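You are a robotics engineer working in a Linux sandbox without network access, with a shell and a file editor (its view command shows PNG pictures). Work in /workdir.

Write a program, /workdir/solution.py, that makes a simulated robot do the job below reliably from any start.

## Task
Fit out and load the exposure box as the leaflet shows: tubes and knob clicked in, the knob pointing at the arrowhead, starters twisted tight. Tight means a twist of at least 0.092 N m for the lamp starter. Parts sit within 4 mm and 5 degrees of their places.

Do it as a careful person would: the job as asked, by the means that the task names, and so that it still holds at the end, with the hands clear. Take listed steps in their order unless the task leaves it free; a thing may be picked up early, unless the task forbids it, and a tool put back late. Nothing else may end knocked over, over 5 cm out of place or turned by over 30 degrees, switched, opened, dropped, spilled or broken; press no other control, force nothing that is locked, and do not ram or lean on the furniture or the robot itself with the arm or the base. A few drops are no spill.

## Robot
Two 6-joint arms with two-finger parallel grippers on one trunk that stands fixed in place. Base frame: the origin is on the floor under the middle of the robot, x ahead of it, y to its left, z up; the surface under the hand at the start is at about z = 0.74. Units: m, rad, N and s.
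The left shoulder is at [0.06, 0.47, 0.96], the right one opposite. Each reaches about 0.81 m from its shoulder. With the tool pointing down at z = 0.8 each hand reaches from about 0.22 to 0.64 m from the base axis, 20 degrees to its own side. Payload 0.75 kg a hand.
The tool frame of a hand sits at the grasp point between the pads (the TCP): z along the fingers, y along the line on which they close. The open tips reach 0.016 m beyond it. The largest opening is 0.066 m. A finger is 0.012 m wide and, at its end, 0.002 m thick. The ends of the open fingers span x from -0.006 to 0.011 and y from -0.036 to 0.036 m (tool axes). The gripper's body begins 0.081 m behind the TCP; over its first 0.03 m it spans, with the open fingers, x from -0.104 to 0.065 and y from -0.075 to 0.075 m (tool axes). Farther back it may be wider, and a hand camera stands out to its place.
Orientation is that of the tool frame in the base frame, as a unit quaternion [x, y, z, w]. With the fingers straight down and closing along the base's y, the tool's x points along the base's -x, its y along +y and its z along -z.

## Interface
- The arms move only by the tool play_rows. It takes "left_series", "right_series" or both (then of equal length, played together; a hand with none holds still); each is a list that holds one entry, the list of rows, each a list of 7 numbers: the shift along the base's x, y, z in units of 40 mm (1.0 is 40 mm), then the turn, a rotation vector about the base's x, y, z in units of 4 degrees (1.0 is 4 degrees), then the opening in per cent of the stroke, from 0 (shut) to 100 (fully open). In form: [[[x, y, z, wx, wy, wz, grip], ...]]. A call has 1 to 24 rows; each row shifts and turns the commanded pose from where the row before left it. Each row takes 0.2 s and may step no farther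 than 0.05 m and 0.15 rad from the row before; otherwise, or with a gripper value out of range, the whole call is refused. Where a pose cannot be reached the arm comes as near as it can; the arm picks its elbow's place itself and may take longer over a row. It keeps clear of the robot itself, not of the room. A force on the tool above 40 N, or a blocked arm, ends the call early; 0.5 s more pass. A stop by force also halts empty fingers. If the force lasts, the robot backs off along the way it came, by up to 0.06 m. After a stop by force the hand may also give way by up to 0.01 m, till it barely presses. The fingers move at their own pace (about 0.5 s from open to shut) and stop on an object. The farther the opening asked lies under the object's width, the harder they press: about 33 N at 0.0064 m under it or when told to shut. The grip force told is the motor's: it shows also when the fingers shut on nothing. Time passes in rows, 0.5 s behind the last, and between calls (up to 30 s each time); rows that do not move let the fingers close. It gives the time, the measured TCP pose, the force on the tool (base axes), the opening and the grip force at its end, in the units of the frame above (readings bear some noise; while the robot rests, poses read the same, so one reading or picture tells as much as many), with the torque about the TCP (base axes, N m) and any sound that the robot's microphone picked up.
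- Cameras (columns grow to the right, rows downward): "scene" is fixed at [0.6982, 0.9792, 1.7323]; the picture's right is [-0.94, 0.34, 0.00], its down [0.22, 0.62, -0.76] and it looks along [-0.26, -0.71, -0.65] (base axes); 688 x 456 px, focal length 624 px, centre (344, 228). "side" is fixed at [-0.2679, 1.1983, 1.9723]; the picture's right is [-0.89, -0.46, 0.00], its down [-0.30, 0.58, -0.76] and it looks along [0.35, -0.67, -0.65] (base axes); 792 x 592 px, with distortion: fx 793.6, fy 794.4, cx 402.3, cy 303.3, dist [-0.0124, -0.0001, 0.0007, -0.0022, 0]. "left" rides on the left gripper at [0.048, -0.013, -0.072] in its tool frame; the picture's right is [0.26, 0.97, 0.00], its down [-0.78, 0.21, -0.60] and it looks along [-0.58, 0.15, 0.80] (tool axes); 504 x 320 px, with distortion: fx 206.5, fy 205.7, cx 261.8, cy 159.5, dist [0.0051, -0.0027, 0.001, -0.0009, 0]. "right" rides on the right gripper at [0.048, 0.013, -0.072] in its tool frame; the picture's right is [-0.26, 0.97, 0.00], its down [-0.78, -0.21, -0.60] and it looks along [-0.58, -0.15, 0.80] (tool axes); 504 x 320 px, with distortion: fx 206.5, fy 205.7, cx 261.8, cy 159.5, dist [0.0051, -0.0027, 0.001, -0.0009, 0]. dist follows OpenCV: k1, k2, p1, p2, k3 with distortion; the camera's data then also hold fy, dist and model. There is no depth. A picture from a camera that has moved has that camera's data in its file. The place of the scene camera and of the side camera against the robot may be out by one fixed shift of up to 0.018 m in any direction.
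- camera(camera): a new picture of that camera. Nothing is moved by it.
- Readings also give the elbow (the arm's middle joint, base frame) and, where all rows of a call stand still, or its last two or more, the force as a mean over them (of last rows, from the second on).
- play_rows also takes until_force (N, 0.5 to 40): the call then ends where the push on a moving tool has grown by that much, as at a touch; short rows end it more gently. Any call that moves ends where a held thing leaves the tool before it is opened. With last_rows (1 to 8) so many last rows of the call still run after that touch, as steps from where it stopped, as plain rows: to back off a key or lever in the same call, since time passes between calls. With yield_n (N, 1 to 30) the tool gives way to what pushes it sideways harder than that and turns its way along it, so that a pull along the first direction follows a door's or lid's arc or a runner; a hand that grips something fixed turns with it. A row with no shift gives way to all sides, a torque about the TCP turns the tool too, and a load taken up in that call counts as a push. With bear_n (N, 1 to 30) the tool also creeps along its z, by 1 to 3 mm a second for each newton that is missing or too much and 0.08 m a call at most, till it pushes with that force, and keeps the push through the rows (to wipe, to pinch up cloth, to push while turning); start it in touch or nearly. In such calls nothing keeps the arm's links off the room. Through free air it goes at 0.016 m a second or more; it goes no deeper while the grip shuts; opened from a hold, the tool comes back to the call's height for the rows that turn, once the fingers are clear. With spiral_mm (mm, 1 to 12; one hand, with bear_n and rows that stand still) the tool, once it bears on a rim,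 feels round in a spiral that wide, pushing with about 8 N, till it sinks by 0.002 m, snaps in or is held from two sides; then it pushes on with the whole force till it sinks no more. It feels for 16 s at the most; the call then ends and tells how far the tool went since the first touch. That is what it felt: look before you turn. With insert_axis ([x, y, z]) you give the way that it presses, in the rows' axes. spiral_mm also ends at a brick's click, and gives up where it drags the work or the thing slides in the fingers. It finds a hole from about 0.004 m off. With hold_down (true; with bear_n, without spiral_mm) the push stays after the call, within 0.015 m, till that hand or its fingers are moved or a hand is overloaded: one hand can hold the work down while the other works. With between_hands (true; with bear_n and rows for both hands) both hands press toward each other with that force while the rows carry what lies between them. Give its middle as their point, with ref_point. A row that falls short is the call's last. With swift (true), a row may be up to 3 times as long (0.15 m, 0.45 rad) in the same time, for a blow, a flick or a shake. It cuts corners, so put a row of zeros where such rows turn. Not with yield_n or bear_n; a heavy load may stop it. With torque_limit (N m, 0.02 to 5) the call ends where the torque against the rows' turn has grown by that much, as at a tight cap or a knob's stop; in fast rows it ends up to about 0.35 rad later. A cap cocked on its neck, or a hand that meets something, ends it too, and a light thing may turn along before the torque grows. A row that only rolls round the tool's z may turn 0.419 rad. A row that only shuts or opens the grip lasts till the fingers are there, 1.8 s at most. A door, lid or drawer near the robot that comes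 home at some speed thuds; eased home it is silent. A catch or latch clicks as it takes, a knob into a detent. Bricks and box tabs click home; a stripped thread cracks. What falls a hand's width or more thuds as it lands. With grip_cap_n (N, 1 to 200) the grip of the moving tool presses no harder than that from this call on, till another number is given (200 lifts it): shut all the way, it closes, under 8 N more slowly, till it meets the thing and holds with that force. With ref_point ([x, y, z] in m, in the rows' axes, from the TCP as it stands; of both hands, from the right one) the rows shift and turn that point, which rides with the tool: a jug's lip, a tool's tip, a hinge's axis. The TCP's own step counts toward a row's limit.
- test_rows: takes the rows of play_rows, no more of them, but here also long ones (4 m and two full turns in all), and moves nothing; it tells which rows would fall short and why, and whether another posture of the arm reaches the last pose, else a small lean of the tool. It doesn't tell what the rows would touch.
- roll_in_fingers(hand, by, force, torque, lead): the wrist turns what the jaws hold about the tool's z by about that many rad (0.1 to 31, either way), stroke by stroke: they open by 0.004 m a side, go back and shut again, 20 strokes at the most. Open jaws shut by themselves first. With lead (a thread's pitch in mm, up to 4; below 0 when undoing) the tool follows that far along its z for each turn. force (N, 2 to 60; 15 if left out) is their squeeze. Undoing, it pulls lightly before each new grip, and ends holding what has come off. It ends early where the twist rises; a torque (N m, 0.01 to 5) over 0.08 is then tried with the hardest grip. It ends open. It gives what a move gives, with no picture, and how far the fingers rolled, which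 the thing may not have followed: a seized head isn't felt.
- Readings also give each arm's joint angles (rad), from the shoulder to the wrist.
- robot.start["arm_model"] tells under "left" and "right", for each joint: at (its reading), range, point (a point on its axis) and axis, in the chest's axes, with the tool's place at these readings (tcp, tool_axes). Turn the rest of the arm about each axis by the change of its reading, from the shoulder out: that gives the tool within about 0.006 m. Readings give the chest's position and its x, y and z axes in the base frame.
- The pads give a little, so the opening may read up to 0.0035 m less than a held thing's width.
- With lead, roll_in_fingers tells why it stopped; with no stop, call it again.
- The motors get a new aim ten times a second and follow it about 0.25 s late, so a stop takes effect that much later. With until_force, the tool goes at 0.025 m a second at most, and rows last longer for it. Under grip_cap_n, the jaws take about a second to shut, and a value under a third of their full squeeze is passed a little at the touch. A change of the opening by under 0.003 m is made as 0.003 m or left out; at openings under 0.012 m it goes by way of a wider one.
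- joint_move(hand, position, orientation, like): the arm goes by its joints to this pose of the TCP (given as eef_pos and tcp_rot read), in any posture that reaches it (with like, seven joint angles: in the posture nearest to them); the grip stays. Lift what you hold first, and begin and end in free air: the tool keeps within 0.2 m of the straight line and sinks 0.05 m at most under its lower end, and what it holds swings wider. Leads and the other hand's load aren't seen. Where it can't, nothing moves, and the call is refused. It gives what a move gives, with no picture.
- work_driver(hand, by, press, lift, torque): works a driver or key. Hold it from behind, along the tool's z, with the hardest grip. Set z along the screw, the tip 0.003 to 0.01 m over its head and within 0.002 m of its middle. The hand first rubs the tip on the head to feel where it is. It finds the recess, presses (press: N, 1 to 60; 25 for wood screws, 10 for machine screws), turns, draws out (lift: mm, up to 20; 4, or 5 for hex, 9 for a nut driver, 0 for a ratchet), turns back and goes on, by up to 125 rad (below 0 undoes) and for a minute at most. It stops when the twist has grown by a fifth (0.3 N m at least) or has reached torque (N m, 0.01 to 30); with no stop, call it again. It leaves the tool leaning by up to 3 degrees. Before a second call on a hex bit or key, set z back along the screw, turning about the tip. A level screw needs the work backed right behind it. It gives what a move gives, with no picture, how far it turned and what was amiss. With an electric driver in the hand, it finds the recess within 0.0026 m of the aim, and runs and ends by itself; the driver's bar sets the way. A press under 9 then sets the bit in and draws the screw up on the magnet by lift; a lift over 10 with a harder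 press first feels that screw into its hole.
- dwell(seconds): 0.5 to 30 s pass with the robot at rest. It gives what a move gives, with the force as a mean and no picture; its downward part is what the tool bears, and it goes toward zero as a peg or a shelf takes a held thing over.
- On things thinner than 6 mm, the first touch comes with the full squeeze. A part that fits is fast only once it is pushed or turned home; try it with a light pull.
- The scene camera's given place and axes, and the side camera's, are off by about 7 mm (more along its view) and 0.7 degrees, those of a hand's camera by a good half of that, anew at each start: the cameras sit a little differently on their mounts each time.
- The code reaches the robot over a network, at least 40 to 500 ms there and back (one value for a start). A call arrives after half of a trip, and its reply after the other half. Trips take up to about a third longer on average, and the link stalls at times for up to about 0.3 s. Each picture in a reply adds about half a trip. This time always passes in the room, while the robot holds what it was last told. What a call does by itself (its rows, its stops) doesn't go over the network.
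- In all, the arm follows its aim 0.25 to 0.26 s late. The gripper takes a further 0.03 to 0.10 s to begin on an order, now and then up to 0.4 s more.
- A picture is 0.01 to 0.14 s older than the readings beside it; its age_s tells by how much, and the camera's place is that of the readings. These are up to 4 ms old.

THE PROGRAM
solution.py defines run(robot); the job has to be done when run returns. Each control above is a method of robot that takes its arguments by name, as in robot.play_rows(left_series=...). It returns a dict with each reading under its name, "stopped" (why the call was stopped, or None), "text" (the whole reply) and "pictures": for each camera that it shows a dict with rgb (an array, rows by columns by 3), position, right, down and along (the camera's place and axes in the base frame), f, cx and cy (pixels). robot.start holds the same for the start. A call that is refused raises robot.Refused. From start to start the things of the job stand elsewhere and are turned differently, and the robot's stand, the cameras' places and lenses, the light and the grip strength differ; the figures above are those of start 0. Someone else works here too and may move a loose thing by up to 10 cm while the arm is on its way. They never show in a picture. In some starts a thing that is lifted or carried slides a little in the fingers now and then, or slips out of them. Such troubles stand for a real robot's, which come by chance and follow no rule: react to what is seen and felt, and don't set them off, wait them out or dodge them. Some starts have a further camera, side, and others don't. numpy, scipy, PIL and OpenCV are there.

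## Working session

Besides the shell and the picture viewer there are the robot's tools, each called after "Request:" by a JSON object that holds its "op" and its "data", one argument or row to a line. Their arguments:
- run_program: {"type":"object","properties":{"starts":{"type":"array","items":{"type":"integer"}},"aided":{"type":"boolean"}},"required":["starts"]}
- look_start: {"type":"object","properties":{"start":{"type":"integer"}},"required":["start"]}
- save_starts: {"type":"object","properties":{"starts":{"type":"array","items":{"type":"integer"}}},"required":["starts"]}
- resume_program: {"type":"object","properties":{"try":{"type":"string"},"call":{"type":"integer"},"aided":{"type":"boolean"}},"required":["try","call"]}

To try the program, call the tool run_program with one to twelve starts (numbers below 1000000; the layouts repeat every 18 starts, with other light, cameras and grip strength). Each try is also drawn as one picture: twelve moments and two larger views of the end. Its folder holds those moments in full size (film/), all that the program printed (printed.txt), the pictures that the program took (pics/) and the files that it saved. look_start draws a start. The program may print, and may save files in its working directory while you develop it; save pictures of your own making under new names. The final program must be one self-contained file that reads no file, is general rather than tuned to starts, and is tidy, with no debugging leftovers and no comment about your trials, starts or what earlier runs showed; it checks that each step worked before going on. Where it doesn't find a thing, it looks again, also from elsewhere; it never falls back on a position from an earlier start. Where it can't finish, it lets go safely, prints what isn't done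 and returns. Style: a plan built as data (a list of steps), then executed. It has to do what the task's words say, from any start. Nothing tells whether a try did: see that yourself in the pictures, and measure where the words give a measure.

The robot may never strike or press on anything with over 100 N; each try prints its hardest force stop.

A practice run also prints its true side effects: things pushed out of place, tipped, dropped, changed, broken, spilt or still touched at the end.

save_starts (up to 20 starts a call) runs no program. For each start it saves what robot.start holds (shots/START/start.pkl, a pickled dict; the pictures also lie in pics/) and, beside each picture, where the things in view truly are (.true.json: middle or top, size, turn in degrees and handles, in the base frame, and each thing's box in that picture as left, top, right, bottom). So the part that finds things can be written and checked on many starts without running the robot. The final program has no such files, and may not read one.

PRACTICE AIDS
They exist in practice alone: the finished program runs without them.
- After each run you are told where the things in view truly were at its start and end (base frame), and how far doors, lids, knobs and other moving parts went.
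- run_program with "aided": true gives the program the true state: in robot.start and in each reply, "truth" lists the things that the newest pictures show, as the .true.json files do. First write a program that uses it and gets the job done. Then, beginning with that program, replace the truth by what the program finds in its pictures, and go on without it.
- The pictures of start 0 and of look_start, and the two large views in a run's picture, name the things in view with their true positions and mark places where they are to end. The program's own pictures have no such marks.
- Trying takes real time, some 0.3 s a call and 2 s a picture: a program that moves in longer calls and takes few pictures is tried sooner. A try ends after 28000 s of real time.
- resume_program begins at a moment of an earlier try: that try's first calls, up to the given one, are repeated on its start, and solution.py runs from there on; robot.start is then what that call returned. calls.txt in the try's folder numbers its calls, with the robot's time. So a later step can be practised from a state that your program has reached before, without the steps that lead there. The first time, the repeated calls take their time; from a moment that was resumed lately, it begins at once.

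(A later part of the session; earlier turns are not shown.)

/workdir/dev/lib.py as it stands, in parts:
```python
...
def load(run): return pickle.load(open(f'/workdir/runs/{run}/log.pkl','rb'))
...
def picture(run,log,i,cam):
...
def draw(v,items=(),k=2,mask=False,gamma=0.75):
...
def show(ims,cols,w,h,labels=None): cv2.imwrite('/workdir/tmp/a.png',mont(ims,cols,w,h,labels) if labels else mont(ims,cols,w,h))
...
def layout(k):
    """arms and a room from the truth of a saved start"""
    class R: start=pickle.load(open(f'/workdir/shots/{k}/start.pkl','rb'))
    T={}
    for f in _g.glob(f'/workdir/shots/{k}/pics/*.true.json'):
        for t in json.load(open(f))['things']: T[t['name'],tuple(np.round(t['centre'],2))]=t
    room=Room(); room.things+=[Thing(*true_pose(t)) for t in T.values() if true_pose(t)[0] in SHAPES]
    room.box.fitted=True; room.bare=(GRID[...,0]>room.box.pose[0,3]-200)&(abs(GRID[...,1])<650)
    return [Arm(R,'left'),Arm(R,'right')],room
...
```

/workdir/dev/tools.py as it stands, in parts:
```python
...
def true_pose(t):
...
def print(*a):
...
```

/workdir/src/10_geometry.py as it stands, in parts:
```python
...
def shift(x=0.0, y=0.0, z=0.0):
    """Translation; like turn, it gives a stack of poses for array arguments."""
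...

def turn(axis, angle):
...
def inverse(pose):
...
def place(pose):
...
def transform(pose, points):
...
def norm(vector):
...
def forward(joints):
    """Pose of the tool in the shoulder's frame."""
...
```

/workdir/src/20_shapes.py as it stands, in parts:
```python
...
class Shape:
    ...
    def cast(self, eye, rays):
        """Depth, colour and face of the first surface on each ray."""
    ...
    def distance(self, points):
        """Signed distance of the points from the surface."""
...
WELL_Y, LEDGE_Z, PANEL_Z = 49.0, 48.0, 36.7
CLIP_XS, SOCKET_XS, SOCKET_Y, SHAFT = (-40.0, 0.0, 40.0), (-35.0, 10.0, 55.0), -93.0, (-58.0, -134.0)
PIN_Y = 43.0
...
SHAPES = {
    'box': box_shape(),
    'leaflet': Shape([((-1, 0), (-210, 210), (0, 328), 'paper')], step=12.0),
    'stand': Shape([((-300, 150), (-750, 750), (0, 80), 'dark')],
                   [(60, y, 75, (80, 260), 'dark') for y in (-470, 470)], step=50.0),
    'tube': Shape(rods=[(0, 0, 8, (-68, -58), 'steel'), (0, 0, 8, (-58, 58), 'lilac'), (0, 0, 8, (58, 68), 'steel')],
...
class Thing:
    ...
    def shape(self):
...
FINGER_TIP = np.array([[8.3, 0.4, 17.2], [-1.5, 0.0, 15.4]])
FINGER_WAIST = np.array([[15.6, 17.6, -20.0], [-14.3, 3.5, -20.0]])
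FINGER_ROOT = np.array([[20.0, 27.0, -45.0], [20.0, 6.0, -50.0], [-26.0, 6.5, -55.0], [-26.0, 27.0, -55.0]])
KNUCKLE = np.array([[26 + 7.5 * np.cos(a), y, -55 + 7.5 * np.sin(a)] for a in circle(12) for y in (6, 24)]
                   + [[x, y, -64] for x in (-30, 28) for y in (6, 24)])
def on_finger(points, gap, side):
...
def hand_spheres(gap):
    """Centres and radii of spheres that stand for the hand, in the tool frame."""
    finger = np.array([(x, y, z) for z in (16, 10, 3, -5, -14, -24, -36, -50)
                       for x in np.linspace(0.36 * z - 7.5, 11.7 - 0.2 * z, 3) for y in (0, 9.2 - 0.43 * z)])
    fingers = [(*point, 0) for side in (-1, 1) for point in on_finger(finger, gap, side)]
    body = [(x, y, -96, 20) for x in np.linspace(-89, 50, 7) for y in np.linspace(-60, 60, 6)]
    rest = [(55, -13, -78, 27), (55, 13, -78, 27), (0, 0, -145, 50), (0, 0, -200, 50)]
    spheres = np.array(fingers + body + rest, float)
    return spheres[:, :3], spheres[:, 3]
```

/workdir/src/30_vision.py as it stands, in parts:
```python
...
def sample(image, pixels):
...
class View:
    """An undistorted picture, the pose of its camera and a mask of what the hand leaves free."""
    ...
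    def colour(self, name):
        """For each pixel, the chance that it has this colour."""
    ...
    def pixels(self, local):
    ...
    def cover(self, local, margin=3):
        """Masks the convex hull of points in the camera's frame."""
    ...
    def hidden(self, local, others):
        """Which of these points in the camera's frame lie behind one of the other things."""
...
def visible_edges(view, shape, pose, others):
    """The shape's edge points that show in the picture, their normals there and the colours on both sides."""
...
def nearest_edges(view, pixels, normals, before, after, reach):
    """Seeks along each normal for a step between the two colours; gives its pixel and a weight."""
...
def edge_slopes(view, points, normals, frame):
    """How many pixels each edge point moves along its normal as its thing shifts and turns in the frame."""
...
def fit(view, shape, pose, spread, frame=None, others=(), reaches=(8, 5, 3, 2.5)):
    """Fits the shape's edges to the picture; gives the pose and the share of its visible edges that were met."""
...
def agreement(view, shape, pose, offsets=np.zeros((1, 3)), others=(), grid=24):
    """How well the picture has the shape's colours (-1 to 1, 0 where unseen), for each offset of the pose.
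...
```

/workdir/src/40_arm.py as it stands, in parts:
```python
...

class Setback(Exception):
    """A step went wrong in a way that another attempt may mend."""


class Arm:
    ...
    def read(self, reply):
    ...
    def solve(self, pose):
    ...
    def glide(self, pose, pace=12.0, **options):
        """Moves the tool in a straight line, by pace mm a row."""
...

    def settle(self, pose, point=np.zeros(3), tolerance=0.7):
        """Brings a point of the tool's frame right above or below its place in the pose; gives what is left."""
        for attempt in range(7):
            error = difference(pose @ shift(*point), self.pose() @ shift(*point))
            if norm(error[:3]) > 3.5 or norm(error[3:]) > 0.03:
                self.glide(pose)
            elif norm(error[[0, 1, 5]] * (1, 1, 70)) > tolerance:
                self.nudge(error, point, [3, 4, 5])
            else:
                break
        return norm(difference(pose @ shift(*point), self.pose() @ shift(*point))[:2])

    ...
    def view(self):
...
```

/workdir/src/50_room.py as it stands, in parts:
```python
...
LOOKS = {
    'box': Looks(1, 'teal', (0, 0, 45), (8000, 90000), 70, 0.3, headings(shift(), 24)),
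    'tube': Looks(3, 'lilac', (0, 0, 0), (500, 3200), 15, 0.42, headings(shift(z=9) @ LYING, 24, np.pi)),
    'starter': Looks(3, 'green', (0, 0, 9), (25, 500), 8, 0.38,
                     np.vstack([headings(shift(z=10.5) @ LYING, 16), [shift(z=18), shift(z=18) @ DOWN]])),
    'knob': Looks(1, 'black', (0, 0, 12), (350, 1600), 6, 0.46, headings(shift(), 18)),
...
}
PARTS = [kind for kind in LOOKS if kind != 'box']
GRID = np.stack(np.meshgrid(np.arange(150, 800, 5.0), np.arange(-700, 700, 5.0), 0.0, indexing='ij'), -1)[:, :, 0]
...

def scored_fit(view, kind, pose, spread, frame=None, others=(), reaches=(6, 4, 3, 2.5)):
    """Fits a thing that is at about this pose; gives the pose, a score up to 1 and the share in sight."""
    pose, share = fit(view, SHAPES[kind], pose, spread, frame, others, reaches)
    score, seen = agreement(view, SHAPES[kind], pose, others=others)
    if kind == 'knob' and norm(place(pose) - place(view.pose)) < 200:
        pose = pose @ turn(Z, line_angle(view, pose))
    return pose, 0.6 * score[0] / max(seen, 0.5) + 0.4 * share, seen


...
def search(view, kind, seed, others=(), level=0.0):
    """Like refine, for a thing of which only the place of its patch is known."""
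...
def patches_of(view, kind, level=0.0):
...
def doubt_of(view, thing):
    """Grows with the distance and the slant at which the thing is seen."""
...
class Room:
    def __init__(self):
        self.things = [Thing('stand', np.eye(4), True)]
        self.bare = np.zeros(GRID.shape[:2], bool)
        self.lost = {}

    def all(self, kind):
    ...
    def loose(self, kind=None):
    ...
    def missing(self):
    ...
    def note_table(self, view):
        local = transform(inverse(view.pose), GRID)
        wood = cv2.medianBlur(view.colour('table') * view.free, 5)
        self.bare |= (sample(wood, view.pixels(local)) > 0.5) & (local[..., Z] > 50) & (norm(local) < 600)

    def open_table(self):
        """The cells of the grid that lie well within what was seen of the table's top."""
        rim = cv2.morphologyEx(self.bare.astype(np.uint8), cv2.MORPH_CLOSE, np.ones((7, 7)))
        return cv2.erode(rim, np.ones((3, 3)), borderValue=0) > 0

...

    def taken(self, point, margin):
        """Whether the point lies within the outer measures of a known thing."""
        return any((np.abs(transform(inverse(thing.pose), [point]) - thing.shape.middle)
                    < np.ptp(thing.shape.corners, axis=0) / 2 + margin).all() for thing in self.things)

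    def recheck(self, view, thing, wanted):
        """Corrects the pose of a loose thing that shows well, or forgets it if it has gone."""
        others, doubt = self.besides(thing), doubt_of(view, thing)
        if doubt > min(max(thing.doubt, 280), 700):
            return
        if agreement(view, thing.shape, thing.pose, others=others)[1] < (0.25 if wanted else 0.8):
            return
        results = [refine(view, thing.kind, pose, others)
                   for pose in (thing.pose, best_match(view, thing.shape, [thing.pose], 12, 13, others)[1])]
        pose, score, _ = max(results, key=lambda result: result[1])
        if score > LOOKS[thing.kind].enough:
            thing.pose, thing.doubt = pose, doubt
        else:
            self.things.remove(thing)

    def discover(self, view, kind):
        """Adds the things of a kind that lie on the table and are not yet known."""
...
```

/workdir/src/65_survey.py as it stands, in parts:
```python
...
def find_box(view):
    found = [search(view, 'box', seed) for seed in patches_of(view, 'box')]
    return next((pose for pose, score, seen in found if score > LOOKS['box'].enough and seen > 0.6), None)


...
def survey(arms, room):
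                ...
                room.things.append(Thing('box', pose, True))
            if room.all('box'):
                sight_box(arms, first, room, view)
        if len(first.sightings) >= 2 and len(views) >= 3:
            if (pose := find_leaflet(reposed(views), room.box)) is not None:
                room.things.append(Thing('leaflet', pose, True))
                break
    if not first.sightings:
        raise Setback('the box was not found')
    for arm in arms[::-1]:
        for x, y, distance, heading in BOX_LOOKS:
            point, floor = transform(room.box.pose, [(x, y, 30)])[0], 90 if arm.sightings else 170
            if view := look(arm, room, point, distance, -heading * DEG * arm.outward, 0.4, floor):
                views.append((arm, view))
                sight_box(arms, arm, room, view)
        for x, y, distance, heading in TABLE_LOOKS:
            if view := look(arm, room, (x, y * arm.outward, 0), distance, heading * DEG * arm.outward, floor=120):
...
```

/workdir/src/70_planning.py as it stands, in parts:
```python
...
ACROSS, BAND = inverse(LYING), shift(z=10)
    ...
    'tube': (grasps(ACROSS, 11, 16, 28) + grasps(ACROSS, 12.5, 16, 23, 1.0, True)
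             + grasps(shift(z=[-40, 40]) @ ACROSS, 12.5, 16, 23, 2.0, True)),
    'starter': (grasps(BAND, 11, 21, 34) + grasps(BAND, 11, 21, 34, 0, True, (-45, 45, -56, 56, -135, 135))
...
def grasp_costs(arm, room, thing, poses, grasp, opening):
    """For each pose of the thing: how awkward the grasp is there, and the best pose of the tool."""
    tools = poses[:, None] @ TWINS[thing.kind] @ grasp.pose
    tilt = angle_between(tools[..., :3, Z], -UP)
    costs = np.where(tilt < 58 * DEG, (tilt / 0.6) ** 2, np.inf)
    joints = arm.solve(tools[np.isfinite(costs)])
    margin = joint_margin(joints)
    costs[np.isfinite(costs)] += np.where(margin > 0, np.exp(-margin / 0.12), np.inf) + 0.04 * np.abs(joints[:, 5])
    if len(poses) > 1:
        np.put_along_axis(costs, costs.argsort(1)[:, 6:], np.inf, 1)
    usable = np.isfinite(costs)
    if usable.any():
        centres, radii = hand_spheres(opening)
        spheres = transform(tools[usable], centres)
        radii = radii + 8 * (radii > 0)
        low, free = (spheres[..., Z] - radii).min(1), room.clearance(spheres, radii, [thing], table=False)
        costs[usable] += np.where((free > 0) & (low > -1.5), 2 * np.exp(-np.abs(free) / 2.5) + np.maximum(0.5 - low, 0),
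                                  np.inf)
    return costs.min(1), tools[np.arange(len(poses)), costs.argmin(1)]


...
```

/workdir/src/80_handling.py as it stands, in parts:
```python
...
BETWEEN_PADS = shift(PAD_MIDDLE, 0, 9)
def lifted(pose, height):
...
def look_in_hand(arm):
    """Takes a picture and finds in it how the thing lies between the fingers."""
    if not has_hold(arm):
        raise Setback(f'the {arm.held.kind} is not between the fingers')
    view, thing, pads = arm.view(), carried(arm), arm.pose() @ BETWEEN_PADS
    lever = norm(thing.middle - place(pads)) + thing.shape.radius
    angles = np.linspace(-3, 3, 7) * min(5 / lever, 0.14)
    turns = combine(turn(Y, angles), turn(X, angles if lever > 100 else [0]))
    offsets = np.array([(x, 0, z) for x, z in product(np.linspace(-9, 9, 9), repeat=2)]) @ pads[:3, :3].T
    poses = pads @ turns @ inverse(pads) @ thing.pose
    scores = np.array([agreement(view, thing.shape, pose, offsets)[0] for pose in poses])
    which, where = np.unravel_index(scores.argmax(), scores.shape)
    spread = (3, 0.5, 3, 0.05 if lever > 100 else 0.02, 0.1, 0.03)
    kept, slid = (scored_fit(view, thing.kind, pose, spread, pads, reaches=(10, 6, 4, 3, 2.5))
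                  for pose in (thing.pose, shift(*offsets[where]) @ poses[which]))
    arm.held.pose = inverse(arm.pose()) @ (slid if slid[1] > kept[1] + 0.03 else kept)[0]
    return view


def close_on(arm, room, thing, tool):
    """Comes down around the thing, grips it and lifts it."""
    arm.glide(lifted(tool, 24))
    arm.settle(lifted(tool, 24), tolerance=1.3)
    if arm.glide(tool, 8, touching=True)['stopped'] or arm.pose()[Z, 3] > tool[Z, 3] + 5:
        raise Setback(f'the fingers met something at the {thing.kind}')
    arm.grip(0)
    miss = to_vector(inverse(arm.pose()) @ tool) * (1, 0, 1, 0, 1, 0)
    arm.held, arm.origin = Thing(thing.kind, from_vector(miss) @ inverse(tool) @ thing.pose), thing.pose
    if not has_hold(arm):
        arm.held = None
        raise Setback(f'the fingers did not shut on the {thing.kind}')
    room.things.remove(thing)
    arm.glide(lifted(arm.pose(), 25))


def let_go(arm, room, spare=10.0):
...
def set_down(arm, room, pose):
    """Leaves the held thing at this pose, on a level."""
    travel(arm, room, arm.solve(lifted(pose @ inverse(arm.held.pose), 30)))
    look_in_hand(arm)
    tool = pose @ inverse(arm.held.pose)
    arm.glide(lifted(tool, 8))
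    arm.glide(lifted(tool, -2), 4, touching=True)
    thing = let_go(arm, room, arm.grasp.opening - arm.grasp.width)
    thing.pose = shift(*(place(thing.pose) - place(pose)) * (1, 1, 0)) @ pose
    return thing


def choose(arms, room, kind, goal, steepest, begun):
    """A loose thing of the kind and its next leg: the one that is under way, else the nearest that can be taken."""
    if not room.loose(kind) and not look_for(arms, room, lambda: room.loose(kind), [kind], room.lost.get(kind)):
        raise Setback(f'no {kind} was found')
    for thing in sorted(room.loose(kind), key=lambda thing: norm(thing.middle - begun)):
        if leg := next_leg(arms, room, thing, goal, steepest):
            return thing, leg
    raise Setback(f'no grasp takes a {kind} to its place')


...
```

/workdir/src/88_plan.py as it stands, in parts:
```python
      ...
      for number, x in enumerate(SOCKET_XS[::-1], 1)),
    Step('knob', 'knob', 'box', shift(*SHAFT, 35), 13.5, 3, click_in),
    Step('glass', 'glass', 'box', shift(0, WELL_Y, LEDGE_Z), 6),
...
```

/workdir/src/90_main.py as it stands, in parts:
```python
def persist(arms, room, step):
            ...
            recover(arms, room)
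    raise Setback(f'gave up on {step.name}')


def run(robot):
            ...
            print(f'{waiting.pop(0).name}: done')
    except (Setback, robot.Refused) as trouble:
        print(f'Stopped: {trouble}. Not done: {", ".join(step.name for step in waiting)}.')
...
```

```bash
cd /workdir && python - <<'E'
s=open('dev/lib.py').read()
s+='''
def view_at(run,log,i):
    """the picture of call i as the program had it"""
    t=log[i][3]; v=View(picture(run,log,i,t['side']),t['pose'],t['cast']); v.joints=t['joints']
    for side,part in product((-1,1),(np.vstack([FINGER_TIP,FINGER_WAIST,FINGER_ROOT]),KNUCKLE)): v.cover(transform(inverse(t['mount']),on_finger(part,t['gap'],side)))
    return v
def world(log):
    """true -> estimated world"""
    return [t['box'] for *_,t in log if 'box' in t][0]@inverse([true_pose(t)[1] for e in log for t in e[2].get('truth',[]) if 'box' in t['name']][0])
'''
open('dev/lib.py','w').write(s)
E
cat > dev/pv.py <<'E'
"""pictures: python dev/pv.py [-r] RUN:i,j,k ...   (-r: raw, no overlay)"""
exec(open('/workdir/dev/lib.py').read())
ims=[];lab=[]; raw='-r' in sys.argv
for a in sys.argv[1:]:
    if ':' not in a: continue
    run,idx=a.split(':'); log=load(run)
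    for i in map(int,idx.split(',')):
        t=log[i][3]; v=view_at(run,log,i); it=[]
        if t['held']: it=[(t['held'][0],t['pose']@inverse(t['mount'])@t.get('held_after',t['held'][1]))]
        it+=[(k,M) for k,M,f in t.get('things_after',t['things']) if k not in('stand','leaflet') and not(t['held'] and not f)]
        ims.append(draw(v,[] if raw else it,2)); lab.append(f"{run} {i} {t['stack'][-2]}")
n=len(ims); cols=1 if n==1 else 2 if n<=6 else 3; w={1:1008,2:756,3:504}[cols]
show(ims,cols,w,w*320//504,lab)
E
python dev/pv.py -r 014_start0:76,94,131,159 014_start3:76,169
```

```text
(no output)
```

View /workdir/tmp/a.png

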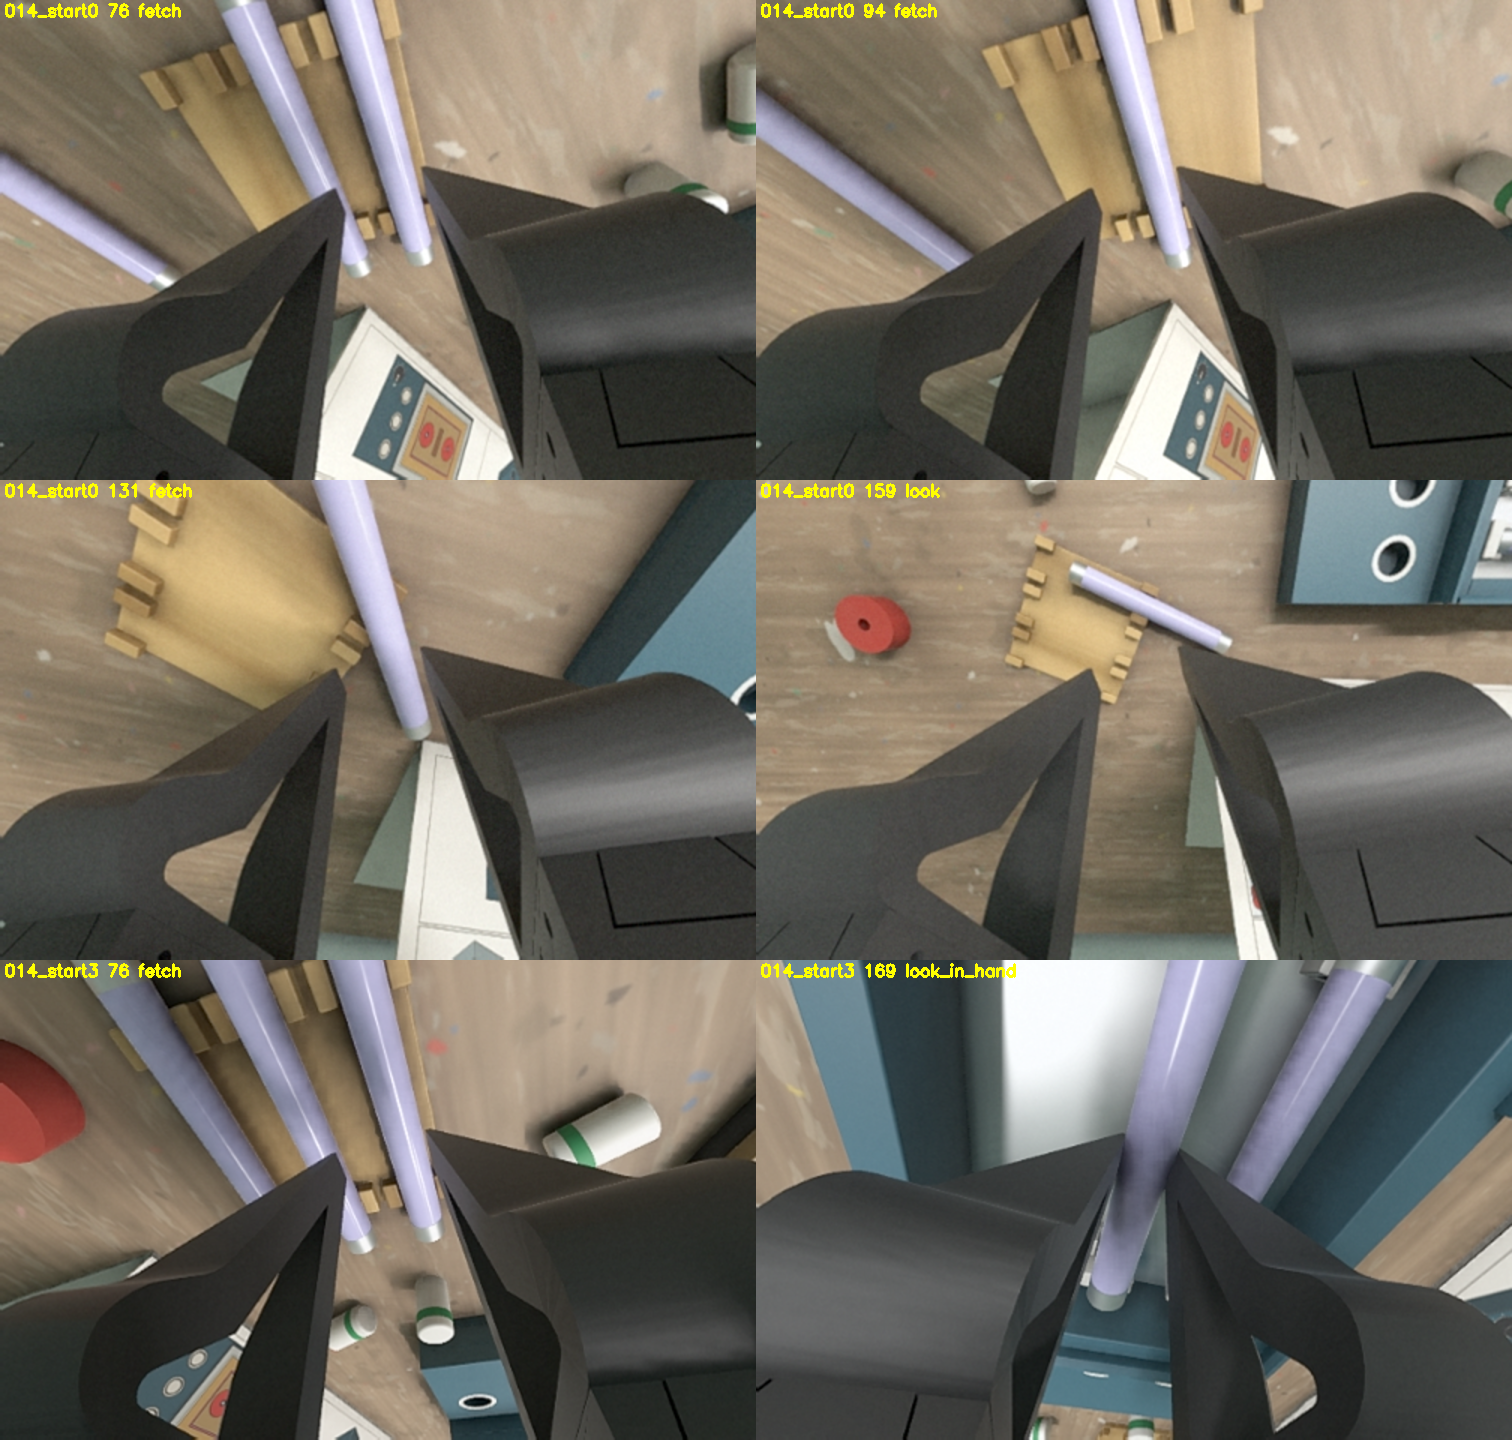

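```bash
cd /workdir && cat > tmp/t16.py <<'E'
exec(open('/workdir/dev/lib.py').read())
run,i=sys.argv[1],int(sys.argv[2]); log=load(run); t=log[i][3]; v=view_at(run,log,i); tool=t['pose']@inverse(t['mount']); kind=t['held'][0]
pads=tool@BETWEEN_PADS; ims=[]
for M in (t['held'][1],t['held_after']):
    P,s,seen=scored_fit(v,kind,tool@M,(3,.5,3,.02,.1,.03),pads,reaches=(10,6,4,3,2.5))
    print(place(M),place(inverse(tool)@P),s,seen,agreement(v,SHAPES[kind],P),fit(v,SHAPES[kind],P,(.1,)*3+(.001,)*3,reaches=(2.5,))[1])
    ims+=[draw(v,[(kind,tool@M)],3)[:700,450:1150],draw(v,[(kind,P)],3)[:700,450:1150]]
ims.append(cv2.resize((255*np.dstack([v.colour('lilac'),v.colour('steel'),v.colour('teal')])).astype(np.uint8),None,fx=3,fy=3)[:700,450:1150])
show(ims,3,500,500)
E
python tmp/t16.py 014_start3 169
```

```text
[ 4.96 -0.   14.24] [ 6.57  0.15 14.12] 0.6077071210192986 0.5453726 (array([0.27]), np.float32(0.5453726)) 0.7657905
[-0.71  0.61 22.29] [ 0.35  0.61 21.72] 0.6405999852256794 0.7066023 (array([0.48]), np.float32(0.7066023)) 0.57749337
```

View /workdir/tmp/a.png

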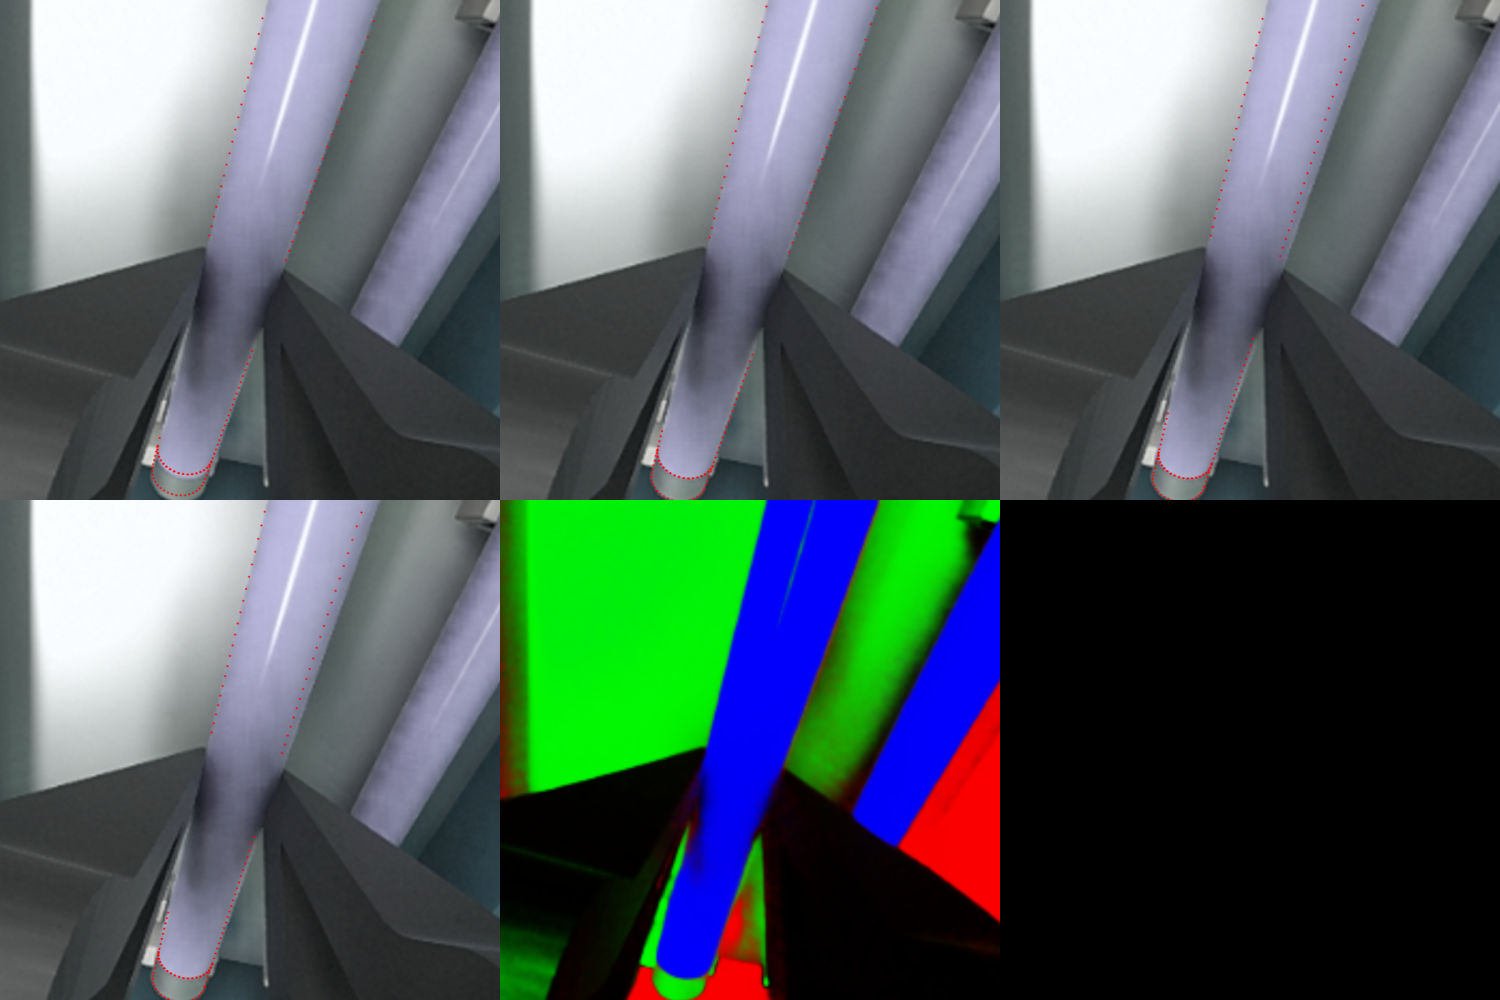

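```bash
cd /workdir && cat > tmp/t17.py <<'E'
exec(open('/workdir/dev/lib.py').read())
V=[]
for run in ('014_start0','014_start3','014_start8'):
    log=load(run); B=[t['box'] for *_,t in log if 'box' in t][0]
    for i,(n,kw,r,t) in enumerate(log[:75]):
        if n=='camera' and i>10:
            v=view_at(run,log,i); v.pose=log[-1][3].get('x',v.pose)
            if norm(place(v.pose)-place(B))<260:
                P,s=fit(v,SHAPES['box'],B,(10,10,15,.08,.08,.08),reaches=(10,6,4,3,2.5))
                if s>.4: V.append((v,P))
print(len(V))
def part_err(select,label):
    out=[]
    for v,P in V:
        pts,px,nr,a,b=visible_edges(v,SHAPES['box'],P,()); k=select(pts)
        if k.sum()<12: continue
        g,w=nearest_edges(v,px[k],nr[k],a[k],b[k],4.5); J=edge_slopes(v,transform(P,pts[k]),nr[k],P)[:,:3]; m=((g-px[k])*nr[k]).sum(1)
        out.append((J,m,w))
    J,m,w=(np.concatenate(x) for x in zip(*out)); x=np.zeros(3)
    for it in range(20): W=w/(1+((m-J@x)/.7)**2)**2; x=np.linalg.solve((J.T*W)@J+.01*np.eye(3),(J.T*W)@m)
    print(label,x,len(m))
for x in CLIP_XS:
    for sg in(-1,1): part_err(lambda p:(abs(p[:,0]-x)<11)&(abs(p[:,1]-49-sg*68)<11)&(p[:,2]>12)&(p[:,2]<34),f'clip {x} {sg}')
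for x in SOCKET_XS: part_err(lambda p:norm(p[:,:2]-(x,SOCKET_Y))<15,f'socket {x}')
part_err(lambda p:norm(p[:,:2]-SHAFT)<4,'shaft')
E
python tmp/t17.py; grep -h -o '"name": "\(timer knob\|lamp starter\)[^}]*' -r runs/012_start0/*.json 2>/dev/null | head -3; python - <<'E'
import pickle
for run in('012_start0','012_start1'):
    log=pickle.load(open(f'/workdir/runs/{run}/log.pkl','rb'))
    for e in log[::-1]:
        if e[2].get('truth'): print(run,[(t['name'],t['centre']) for t in e[2]['truth'] if any(k in t['name'] for k in('knob','starter','box','tube'))]); break
E
```

```text
41
clip -40.0 -1 [-0.63 -0.19 -0.36] 1535
clip -40.0 1 [-0.69  0.08 -0.07] 1356
clip 0.0 -1 [ 0.04 -0.06 -0.08] 1664
clip 0.0 1 [-0.52 -0.09  0.13] 1346
clip 40.0 -1 [ 0.54 -0.03 -0.17] 1801
clip 40.0 1 [ 0.74 -0.07  0.02] 1150
socket -35.0 [ 0.04  0.02 -0.08] 2228
socket 10.0 [ 0.    0.   -0.08] 1977
socket 55.0 [-0.05 -0.03 -0.07] 1857
shaft [-0.2  -0.16 -2.04] 403
012_start0 [('lamp tube', [0.385, 0.0, 0.762]), ('lamp starter', [0.312, -0.279, 0.75]), ('lamp tube', [0.479, -0.366, 0.753]), ('lamp starter', [0.395, -0.142, 0.78]), ('lamp tube', [0.61, -0.427, 0.748]), ('lamp starter', [0.374, -0.394, 0.75]), ('timer knob', [0.327, -0.183, 0.784]), ('exposure box', [0.385, -0.049, 0.767]), ('tube rest', [0.479, -0.366, 0.746])]
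012_start1 [('lamp tube', [0.385, 0.05, 0.762]), ('lamp starter', [0.529, -0.138, 0.75]), ('lamp tube', [0.486, -0.308, 0.753]), ('lamp starter', [0.394, -0.092, 0.78]), ('lamp tube', [0.632, -0.306, 0.748]), ('lamp starter', [0.386, -0.227, 0.75]), ('timer knob', [0.326, -0.133, 0.783]), ('exposure box', [0.385, 0.001, 0.767]), ('tube rest', [0.486, -0.308, 0.746])]
```

```bash
cd /workdir && sed -i 's/(-40.0, 0.0, 40.0), (-35.0/(-42.0, 0.0, 42.0), (-35.0/; s/PANEL_Z + 12), .steel.)\]/PANEL_Z + 10), '"'steel'"')]/' src/20_shapes.py && python tmp/t17.py && python - <<'E'
import re
def sub(f,a,b,n=1):
    s=open(f).read(); assert a in s,(f,a); open(f,'w').write(s.replace(a,b,n))
open('/workdir/dev/ed.py','w').write('''def sub(f,a,b):
    import glob
    f=glob.glob(f'/workdir/src/{f}_*.py')[0] if str(f).isdigit() else f
    s=open(f).read(); assert s.count(a)==1,(f,s.count(a),a); open(f,'w').write(s.replace(a,b))
''')
E
```

```text
41
clip -42.0 -1 [ 0.01 -0.19 -0.26] 1537
clip -42.0 1 [ 0.13 -0.01  0.09] 1339
clip 0.0 -1 [ 0.03 -0.09 -0.07] 1664
clip 0.0 1 [-0.36  0.01  0.02] 1347
clip 42.0 -1 [-0.13 -0.05 -0.05] 1798
clip 42.0 1 [-0.29  0.18 -0.06] 1164
socket -35.0 [ 0.04  0.03 -0.07] 2228
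socket 10.0 [ 0.    0.   -0.08] 1976
socket 55.0 [-0.05 -0.02 -0.08] 1857
shaft [-0.14 -0.16 -0.22] 404
```

```bash
cd /workdir && python - <<'E'
exec(open('dev/ed.py').read())
sub(88,"shift(*SHAFT, 35), 13.5, 3, click_in","shift(*SHAFT, 35), 12, 3, click_in")
# box level
sub(65,"""    found = [search(view, 'box', seed) for seed in patches_of(view, 'box')]
    return next((pose for pose, score, seen in found if score > LOOKS['box'].enough and seen > 0.6), None)
""","""    for seed in patches_of(view, 'box'):
        pose, score, seen = search(view, 'box', seed)
        if score > LOOKS['box'].enough and seen > 0.6:
            return shift(*place(pose)[:2]) @ turn(Z, np.arctan2(pose[Y, X], pose[X, X]))
    return None
""")
# stand and hand
sub(20,"[((-300, 150), (-750, 750), (0, 80), 'dark')]","[((-300, 170), (-750, 750), (0, 78), 'dark')]")
sub(20,"rest = [(55, -13, -78, 27), (55, 13, -78, 27), (0, 0, -145, 50), (0, 0, -200, 50)]\n    spheres = np.array(fingers + body + rest, float)",
"""camera_and_rails = [(x, side * y, z, r) for x, y, z, r in ((55, 13, -78, 27), (0, 62, -72, 15)) for side in (-1, 1)]
    spheres = np.array(fingers + body + camera_and_rails + [(0, 0, -145, 50), (0, 0, -200, 50)], float)""")
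sub(70,"shift(z=[-40, 40]) @ ACROSS","shift(z=[-27, 27]) @ ACROSS")
# bare table by votes
sub(50,"""        self.bare = np.zeros(GRID.shape[:2], bool)
        self.lost = {}
""","""        self.bare, self.covered = np.zeros((2, *GRID.shape[:2]))
        self.lost, self.misses = {}, []
""")
sub(50,"""        wood = cv2.medianBlur(view.colour('table') * view.free, 5)
        self.bare |= (sample(wood, view.pixels(local)) > 0.5) & (local[..., Z] > 50) & (norm(local) < 600)
""","""        for votes, colour in (self.bare, 'table'), (self.covered, 'wood'):
            chance = cv2.medianBlur(view.colour(colour) * view.free, 5)
            votes += (sample(chance, view.pixels(local)) > 0.5) & (local[..., Z] > 50) & (norm(local) < 600)
""")
sub(50,"""        rim = cv2.morphologyEx(self.bare.astype(np.uint8), cv2.MORPH_CLOSE, np.ones((7, 7)))
""","""        rim = cv2.morphologyEx((self.bare > 2 * self.covered).astype(np.uint8), cv2.MORPH_CLOSE, np.ones((7, 7)))
""")
E
cat > tmp/t18.py <<'E'
exec(open('/workdir/dev/lib.py').read())
ims=[]
for run in sys.argv[1:]:
    log=load(run); room=Room(); last=[t for *_,t in log if 'things' in t and t['step']!='survey'][0]
    cal={}
    for *_,t in log:
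        if 'zero' in t and t['step']=='survey': cal[t['side']]=t
    for i,(n,kw,r,t) in enumerate(log):
        if n=='camera' and t['step']=='survey':
            v=view_at(run,log,i); c=cal[t['side']]; v.pose=c['base']@forward(t['joints']+c['zero'])@c['mount']; room.note_table(v)
    im=np.dstack([room.open_table()*120,np.minimum(room.bare*30,255),np.minimum(room.covered*60,255)]).astype(np.uint8)
    im=cv2.resize(im,None,fx=3,fy=3,interpolation=0); W=world(log)
    for x in log[0][2]['truth']:
        c=(np.array(x['centre'][:2])*1000-GRID[0,0,:2])*.6; cv2.putText(im,x['name'].split()[-1][:4],(int(c[1])-10,int(c[0])),0,.4,(255,255,255))
    ims.append(im)
show(ims,1,840,390)
E
python tmp/t18.py 014_start0 014_start3 014_start8
```

```text
(no output)
```

View /workdir/tmp/a.png

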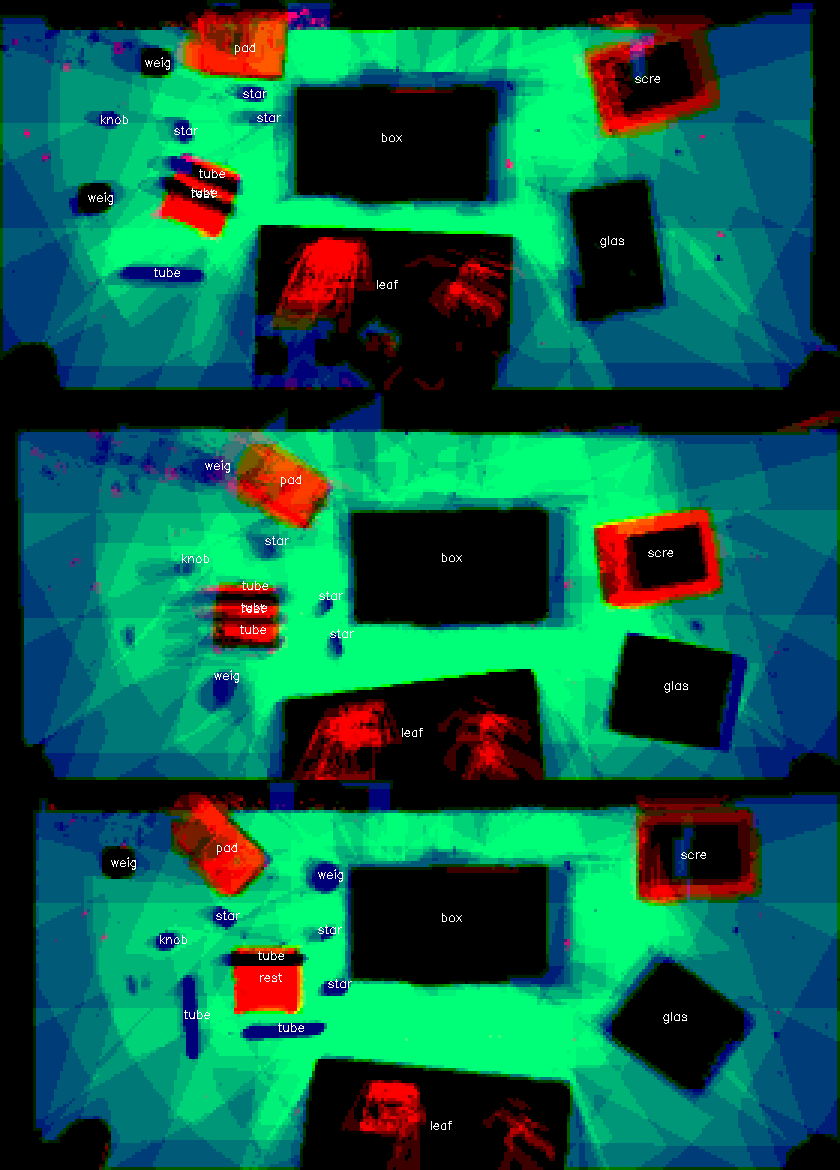

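```bash
cd /workdir && python - <<'E'
exec(open('dev/ed.py').read())
sub(50,"(self.bare > 2 * self.covered)","(self.bare > 2 * self.covered + 1)")
sub(50,"others=(), reaches=(6, 4, 3, 2.5)):\n    \"\"\"Fits a thing","others=(), reaches=(6, 4, 3, 2.5), edges=0.4):\n    \"\"\"Fits a thing")
sub(50,"0.6 * score[0] / max(seen, 0.5) + 0.4 * share","(1 - edges) * score[0] / max(seen, 0.5) + edges * share")
sub(80,"scored_fit(view, thing.kind, pose, spread, pads, reaches=(10, 6, 4, 3, 2.5))","scored_fit(view, thing.kind, pose, spread, pads, (), (10, 6, 4, 3, 2.5), 0.85)")
sub(80,"kept[1] + 0.03","kept[1] + 0.07")
# misses
sub(70,"""    if len(poses) > 1:
""","""    for miss in room.misses:
        costs += 1.5 * (norm((tools - miss)[..., :3, :] * (25, 25, 25, 1)).max(-1) < 10)
    if len(poses) > 1:
""")
sub(80,"""    arm.glide(lifted(tool, 24))
    arm.settle""","""    room.misses.append(tool)
    arm.glide(lifted(tool, 24))
    arm.settle""")
sub(80,"""    room.things.remove(thing)
    arm.glide(lifted(arm.pose(), 25))
""","""    room.things.remove(thing)
    room.misses.pop()
    arm.glide(lifted(arm.pose(), 25))
""")
sub(80,"""    thing.pose = shift(*(place(thing.pose) - place(pose)) * (1, 1, 0)) @ pose
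""","""    offset = place(thing.pose) - place(pose)
    thing.pose = shift(*offset * (1, 1, offset[Z] > 4)) @ pose
""")
# fatal failures
sub(40,'''class Setback(Exception):
''','''class Failure(Exception):
    """The job can't go on."""


class Setback(Failure):
''')
sub(80,"raise Setback(f'no {kind} was found')","raise Failure(f'no {kind} was found')")
sub(65,"raise Setback('the box was not found')","raise Failure('the box was not found')")
s=open('src/90_main.py').read().replace("raise Setback(f'gave up","raise Failure(f'gave up").replace("except (Setback, robot","except (Failure, robot"); open('src/90_main.py','w').write(s)
# levels
sub(50,'''    def taken(self, point, margin):
        """Whether the point lies within the outer measures of a known thing."""
        return any((np.abs(transform(inverse(thing.pose), [point]) - thing.shape.middle)
                    < np.ptp(thing.shape.corners, axis=0) / 2 + margin).all() for thing in self.things)
''','''    def ground(self, point):
        """The height of what the fitted things offer to rest on, around a point."""
        heights = [0.0]
        for thing in self.things:
            if thing.fitted and thing.kind in ('box', 'glass', 'screen', 'pad'):
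                eye, rays = transform(inverse(thing.pose), [(*point[:2], 900)])[0], -thing.pose[Z:3, :3]
                heights.append(900 - thing.shape.cast(eye, rays)[0][0])
        return max(heights)

    def taken(self, point, margin, level):
        """Whether the point lies within the outer measures of a known thing other than those that bear it."""
        return any((np.abs(transform(inverse(thing.pose), [point]) - thing.shape.middle)
                    < np.ptp(thing.shape.corners, axis=0) / 2 + margin).all()
                   for thing in self.things if not (thing.fitted and thing.pose[Z, 3] < level - 1 < self.ground(point) + 8
                                                    and thing.kind in ('box', 'glass', 'screen', 'pad')))
''')
E
sed -n '/def discover/,$p' src/50_room.py
```

```text
    def discover(self, view, kind):
        """Adds the things of a kind that lie on the table and are not yet known."""
        fixed = [thing for thing in self.things if thing.fitted]
        for seed in patches_of(view, kind):
            if view.hidden(transform(inverse(view.pose), [seed]), fixed)[0] or self.taken(seed, 2):
                continue
            pose, score, seen = search(view, kind, seed, fixed)
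            thing = Thing(kind, pose)
            thing.doubt = doubt_of(view, thing) / seen ** 2 if seen > 0.6 else np.inf
            if score > LOOKS[kind].enough and thing.doubt < 900 and not self.taken(thing.middle, 7):
                self.things.append(thing)

    def update(self, view, kinds=PARTS, wanted=None):
        self.note_table(view)
        for thing in self.loose():
            self.recheck(view, thing, thing is wanted)
        for kind in kinds:
            self.discover(view, kind)
```

```bash
cd /workdir && python - <<'E'
exec(open('dev/ed.py').read())
s=open('src/50_room.py').read()
a=s.index("    def ground(self"); b=s.index("    def recheck(")
s=s[:a]+'''    def ground(self, point):
        """The height of the table, or of the highest fitted thing, at a point."""
        depths = [thing.shape.cast(transform(inverse(thing.pose), [(*point[:2], 200)])[0], -thing.pose[Z:3, :3])[0][0]
                  for thing in self.things if thing.fitted]
        return max(0, 200 - min(depths))

    def taken(self, point, margin):
        """Whether the point lies in a fitted thing, or within the outer measures of a loose one."""
        for thing in self.things:
            local = transform(inverse(thing.pose), [point])
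            outside = np.abs(local - thing.shape.middle) - np.ptp(thing.shape.corners, axis=0) / 2
            if (thing.shape.distance(local)[0] if thing.fitted else outside.max()) < margin:
                return True
        return False

'''+s[b:]
a=s.index("    def discover(")
s=s[:a]+'''    def discover(self, view, kind, level):
        """Adds the things of a kind that rest on a level and are not yet known."""
        fixed = [thing for thing in self.things if thing.fitted]
        for seed in patches_of(view, kind, level):
            local = transform(inverse(view.pose), [seed])
            if (view.hidden(local, fixed) | view.hidden(2 * local, self.all(kind)))[0] or self.taken(seed, 2):
                continue
            if level and abs(self.ground(seed) - level) > 8:
                continue
            pose, score, seen = search(view, kind, seed, fixed, level)
            thing = Thing(kind, pose)
            thing.doubt = doubt_of(view, thing) / seen ** 2 if seen > 0.6 else np.inf
            if score > LOOKS[kind].enough and thing.doubt < 900 and not self.taken(thing.middle, 3 if level else 7):
                self.things.append(thing)

    def update(self, view, kinds=PARTS, wanted=None):
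        self.note_table(view)
        for thing in self.loose():
            self.recheck(view, thing, thing is wanted)
        for kind, level in product(kinds, LEVELS):
            if not level or kind in self.lost and kind in self.missing():
                self.discover(view, kind, level)
'''
s=s.replace("PARTS = [kind","LEVELS = (0, 11, 27, PANEL_Z, 52, 64, 76)\nPARTS = [kind")
open('src/50_room.py','w').write(s)
sub(40,"def settle(self, pose, point=np.zeros(3), tolerance=0.7):","def settle(self, pose, point=np.zeros(3), tolerance=0.8):")
E
sed -i 's/room.bare=(GRID\[...,0\]>room.box.pose\[0,3\]-200)&(abs(GRID\[...,1\])<650)/room.bare=5.*((GRID[...,0]>room.box.pose[0,3]-200)\&(abs(GRID[...,1])<650))\n    for t in T.values():\n        if "rest" in t["name"]: room.covered=9.*(abs(transform(inverse(true_pose(t)[1]),GRID)[...,:2])<52).all(-1)/' dev/lib.py
(python tmp/t7.py 0 1 2 3 4 5 6 7 8 > tmp/o1 2>&1 &); python tmp/t7.py 9 10 11 12 13 14 15 16 17 > tmp/o2 2>&1; sleep 20; cat tmp/o1 tmp/o2 | sed 's/([0-9]*,-\?[0-9]*)//g'
```

```text
0 [385. -49.] 18s tu:R0>10 tu:R0>0 tu:R0>10 st:R0>0 st:R0>0R45>45R0>0 st:R0>0*R45>45R0>0 kn:R0>0 gl:L0>0 sc:L0>0 pa:R0>0 we:R12>12 we:R0>0
1 [385.   1.] 17s tu:R12>16 tu:R12>12 tu:R12>16 st:R0>0R45>45R0>0 st:R0>0 st:R45>45R0>0 kn:R0>0 gl:L0>0 sc:L0>0 pa:R12>12 we:R0>0 we:R24>24
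2 [485.  51.] 21s tu:R10>0L0>10 tu:R10>0L0>0 tu:R0>0L0>10 st:R0>0L45>45R24>24 st:R12>12 st:R0>0R45>45R0>0 kn:R0>0 gl:L12>12 sc:L0>0 pa:FAIL[ 335. -187.    0.] we:R0>0 we:R0>0
3 [435.  51.] 17s tu:R0>0L0>10 tu:R0>0L0>0 tu:R0>0L0>10 st:R12>12 st:R34>56R0>0 st:R34>56R0>0 kn:R0>0 gl:L0>0 sc:L0>0 pa:R34>34* we:R0>0L0>0 we:R24>24
4 [435.  51.] 31s tu:R0>0L0>10 tu:R0>0L0>0 tu:R0>0L0>10 st:R0>0R34>56R12>12 st:R0>0R45>45R0>0 st:R0>0R45>45R0>0 kn:R0>0 gl:L0>0 sc:L0>0 pa:R34>34* we:R0>0L0>0 we:R24>24
5 [435.  51.] 22s tu:R0>0L0>10 tu:R0>0L0>0 tu:R20>0*L0>10 st:R0>0R34>56R12>12 st:R0>0R45>45R0>0 st:R0>0 kn:R0>0 gl:L0>0 sc:L0>0 pa:L34>34* we:R0>0L0>0 we:R24>24
6 [485. 101.] 24s tu:R10>0L0>10 tu:R10>0L0>0 tu:R23>12*L0>10 st:R24>24R45>45L24>24 st:R0>0L45>45L12>12 st:R45>45L12>12 kn:R0>0 gl:L34>34 sc:L0>0 pa:R0>0L24>24 we:L0>0 we:R0>0L0>0
7 [385.   1.] 17s tu:R12>16 tu:R12>12 tu:R16>16 st:R0>0 st:R12>12R45>45R0>0 st:R45>45R0>0 kn:R0>0 gl:L0>0 sc:L0>0 pa:R12>12 we:R24>24 we:R0>0
8 [385.  51.] 20s tu:R0>10L10>10 tu:R24>24 tu:R0>10L10>10 st:R0>0R45>45R0>0 st:R0>0 st:R45>45R0>0 kn:R0>0 gl:L0>0 sc:L0>0 pa:R0>0L0>0 we:R34>34 we:R12>12
9 [385. -49.] 22s tu:R0>10 tu:R0>0 tu:R0>10 st:R0>0R45>45R0>0 st:R0>0R34>56R0>0 st:R45>45R0>0 kn:R0>0 gl:L0>0 sc:L0>0 pa:R0>0 we:R12>12 we:R0>0
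10 [435.  51.] 13s tu:R0>10L0>10 tu:R20>10L0>0 tu:R23>12L0>10 st:R12>12 st:R0>0 st:R34>56R0>0 kn:R0>0 gl:L0>0 sc:L0>0 pa:R34>34* we:L0>0 we:R24>24
11 [485. 101.] 23s tu:R10>0L0>10 tu:R10>0L0>0 tu:R16>12L0>10 st:R12>12R45>45L24>24 st:R0>0R45>45L12>12 st:R12>12 kn:R0>0 gl:L12>12 sc:L0>0 pa:R0>0L24>24 we:R0>0L0>0 we:R0>0L0>0
12 [435. 101.] 21s tu:R0>0L0>10 tu:R10>0L0>0 tu:R10>0L0>10 st:R12>12 st:R0>0R37>56L12>12 st:R45>45R0>0 kn:R0>0 gl:L0>0 sc:L0>0 pa:R0>0L12>12 we:R0>0L0>0 we:R0>0L0>0
13 [435. 101.] 30s tu:R0>0L0>10 tu:R0>0L0>0 tu:R10>0L0>10 st:R0>0R45>45R12>12 st:R0>0R45>45R12>12 st:R0>0R45>45R0>0 kn:R0>0 gl:L0>0 sc:L0>0 pa:R0>0L24>24 we:L0>0 we:R0>0L0>0
14 [485.  51.] 19s tu:R0>0L0>10 tu:R10>0L0>0 tu:R10>0L0>10 st:R0>0L45>45R24>24 st:R12>12R45>45R12>12 st:R0>0 kn:R0>0 gl:L0>0 sc:L0>0 pa:FAIL[ 376. -213.    0.] we:R0>0 we:R0>0
15 [435. 101.] 25s tu:R0>0L0>10 tu:R0>0L0>0 tu:R0>0L0>10 st:R12>12R45>45R12>12 st:R0>0R45>45R12>12 st:R34>56R0>0 kn:R0>0 gl:L0>0 sc:L0>0 pa:L24>24* we:R12>12L0>0 we:R0>0L0>0
16 [385. 101.] 19s tu:R16>12L10>10 tu:R12>12L12>12 tu:R23>12*L10>10 st:R45>45R12>12 st:R45>45R0>0 st:R45>45R0>0 kn:R0>0 gl:L0>0 sc:L0>0 pa:L0>0 we:R24>24 we:R12>12L0>0
17 [385. -49.] 17s tu:R0>10 tu:R0>0 tu:R10>10 st:R0>0R45>45R0>0 st:R0>0R45>45R0>0 st:R0>0 kn:R0>0 gl:L0>0 sc:L0>0 pa:R0>0 we:R12>12 we:R0>0
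```

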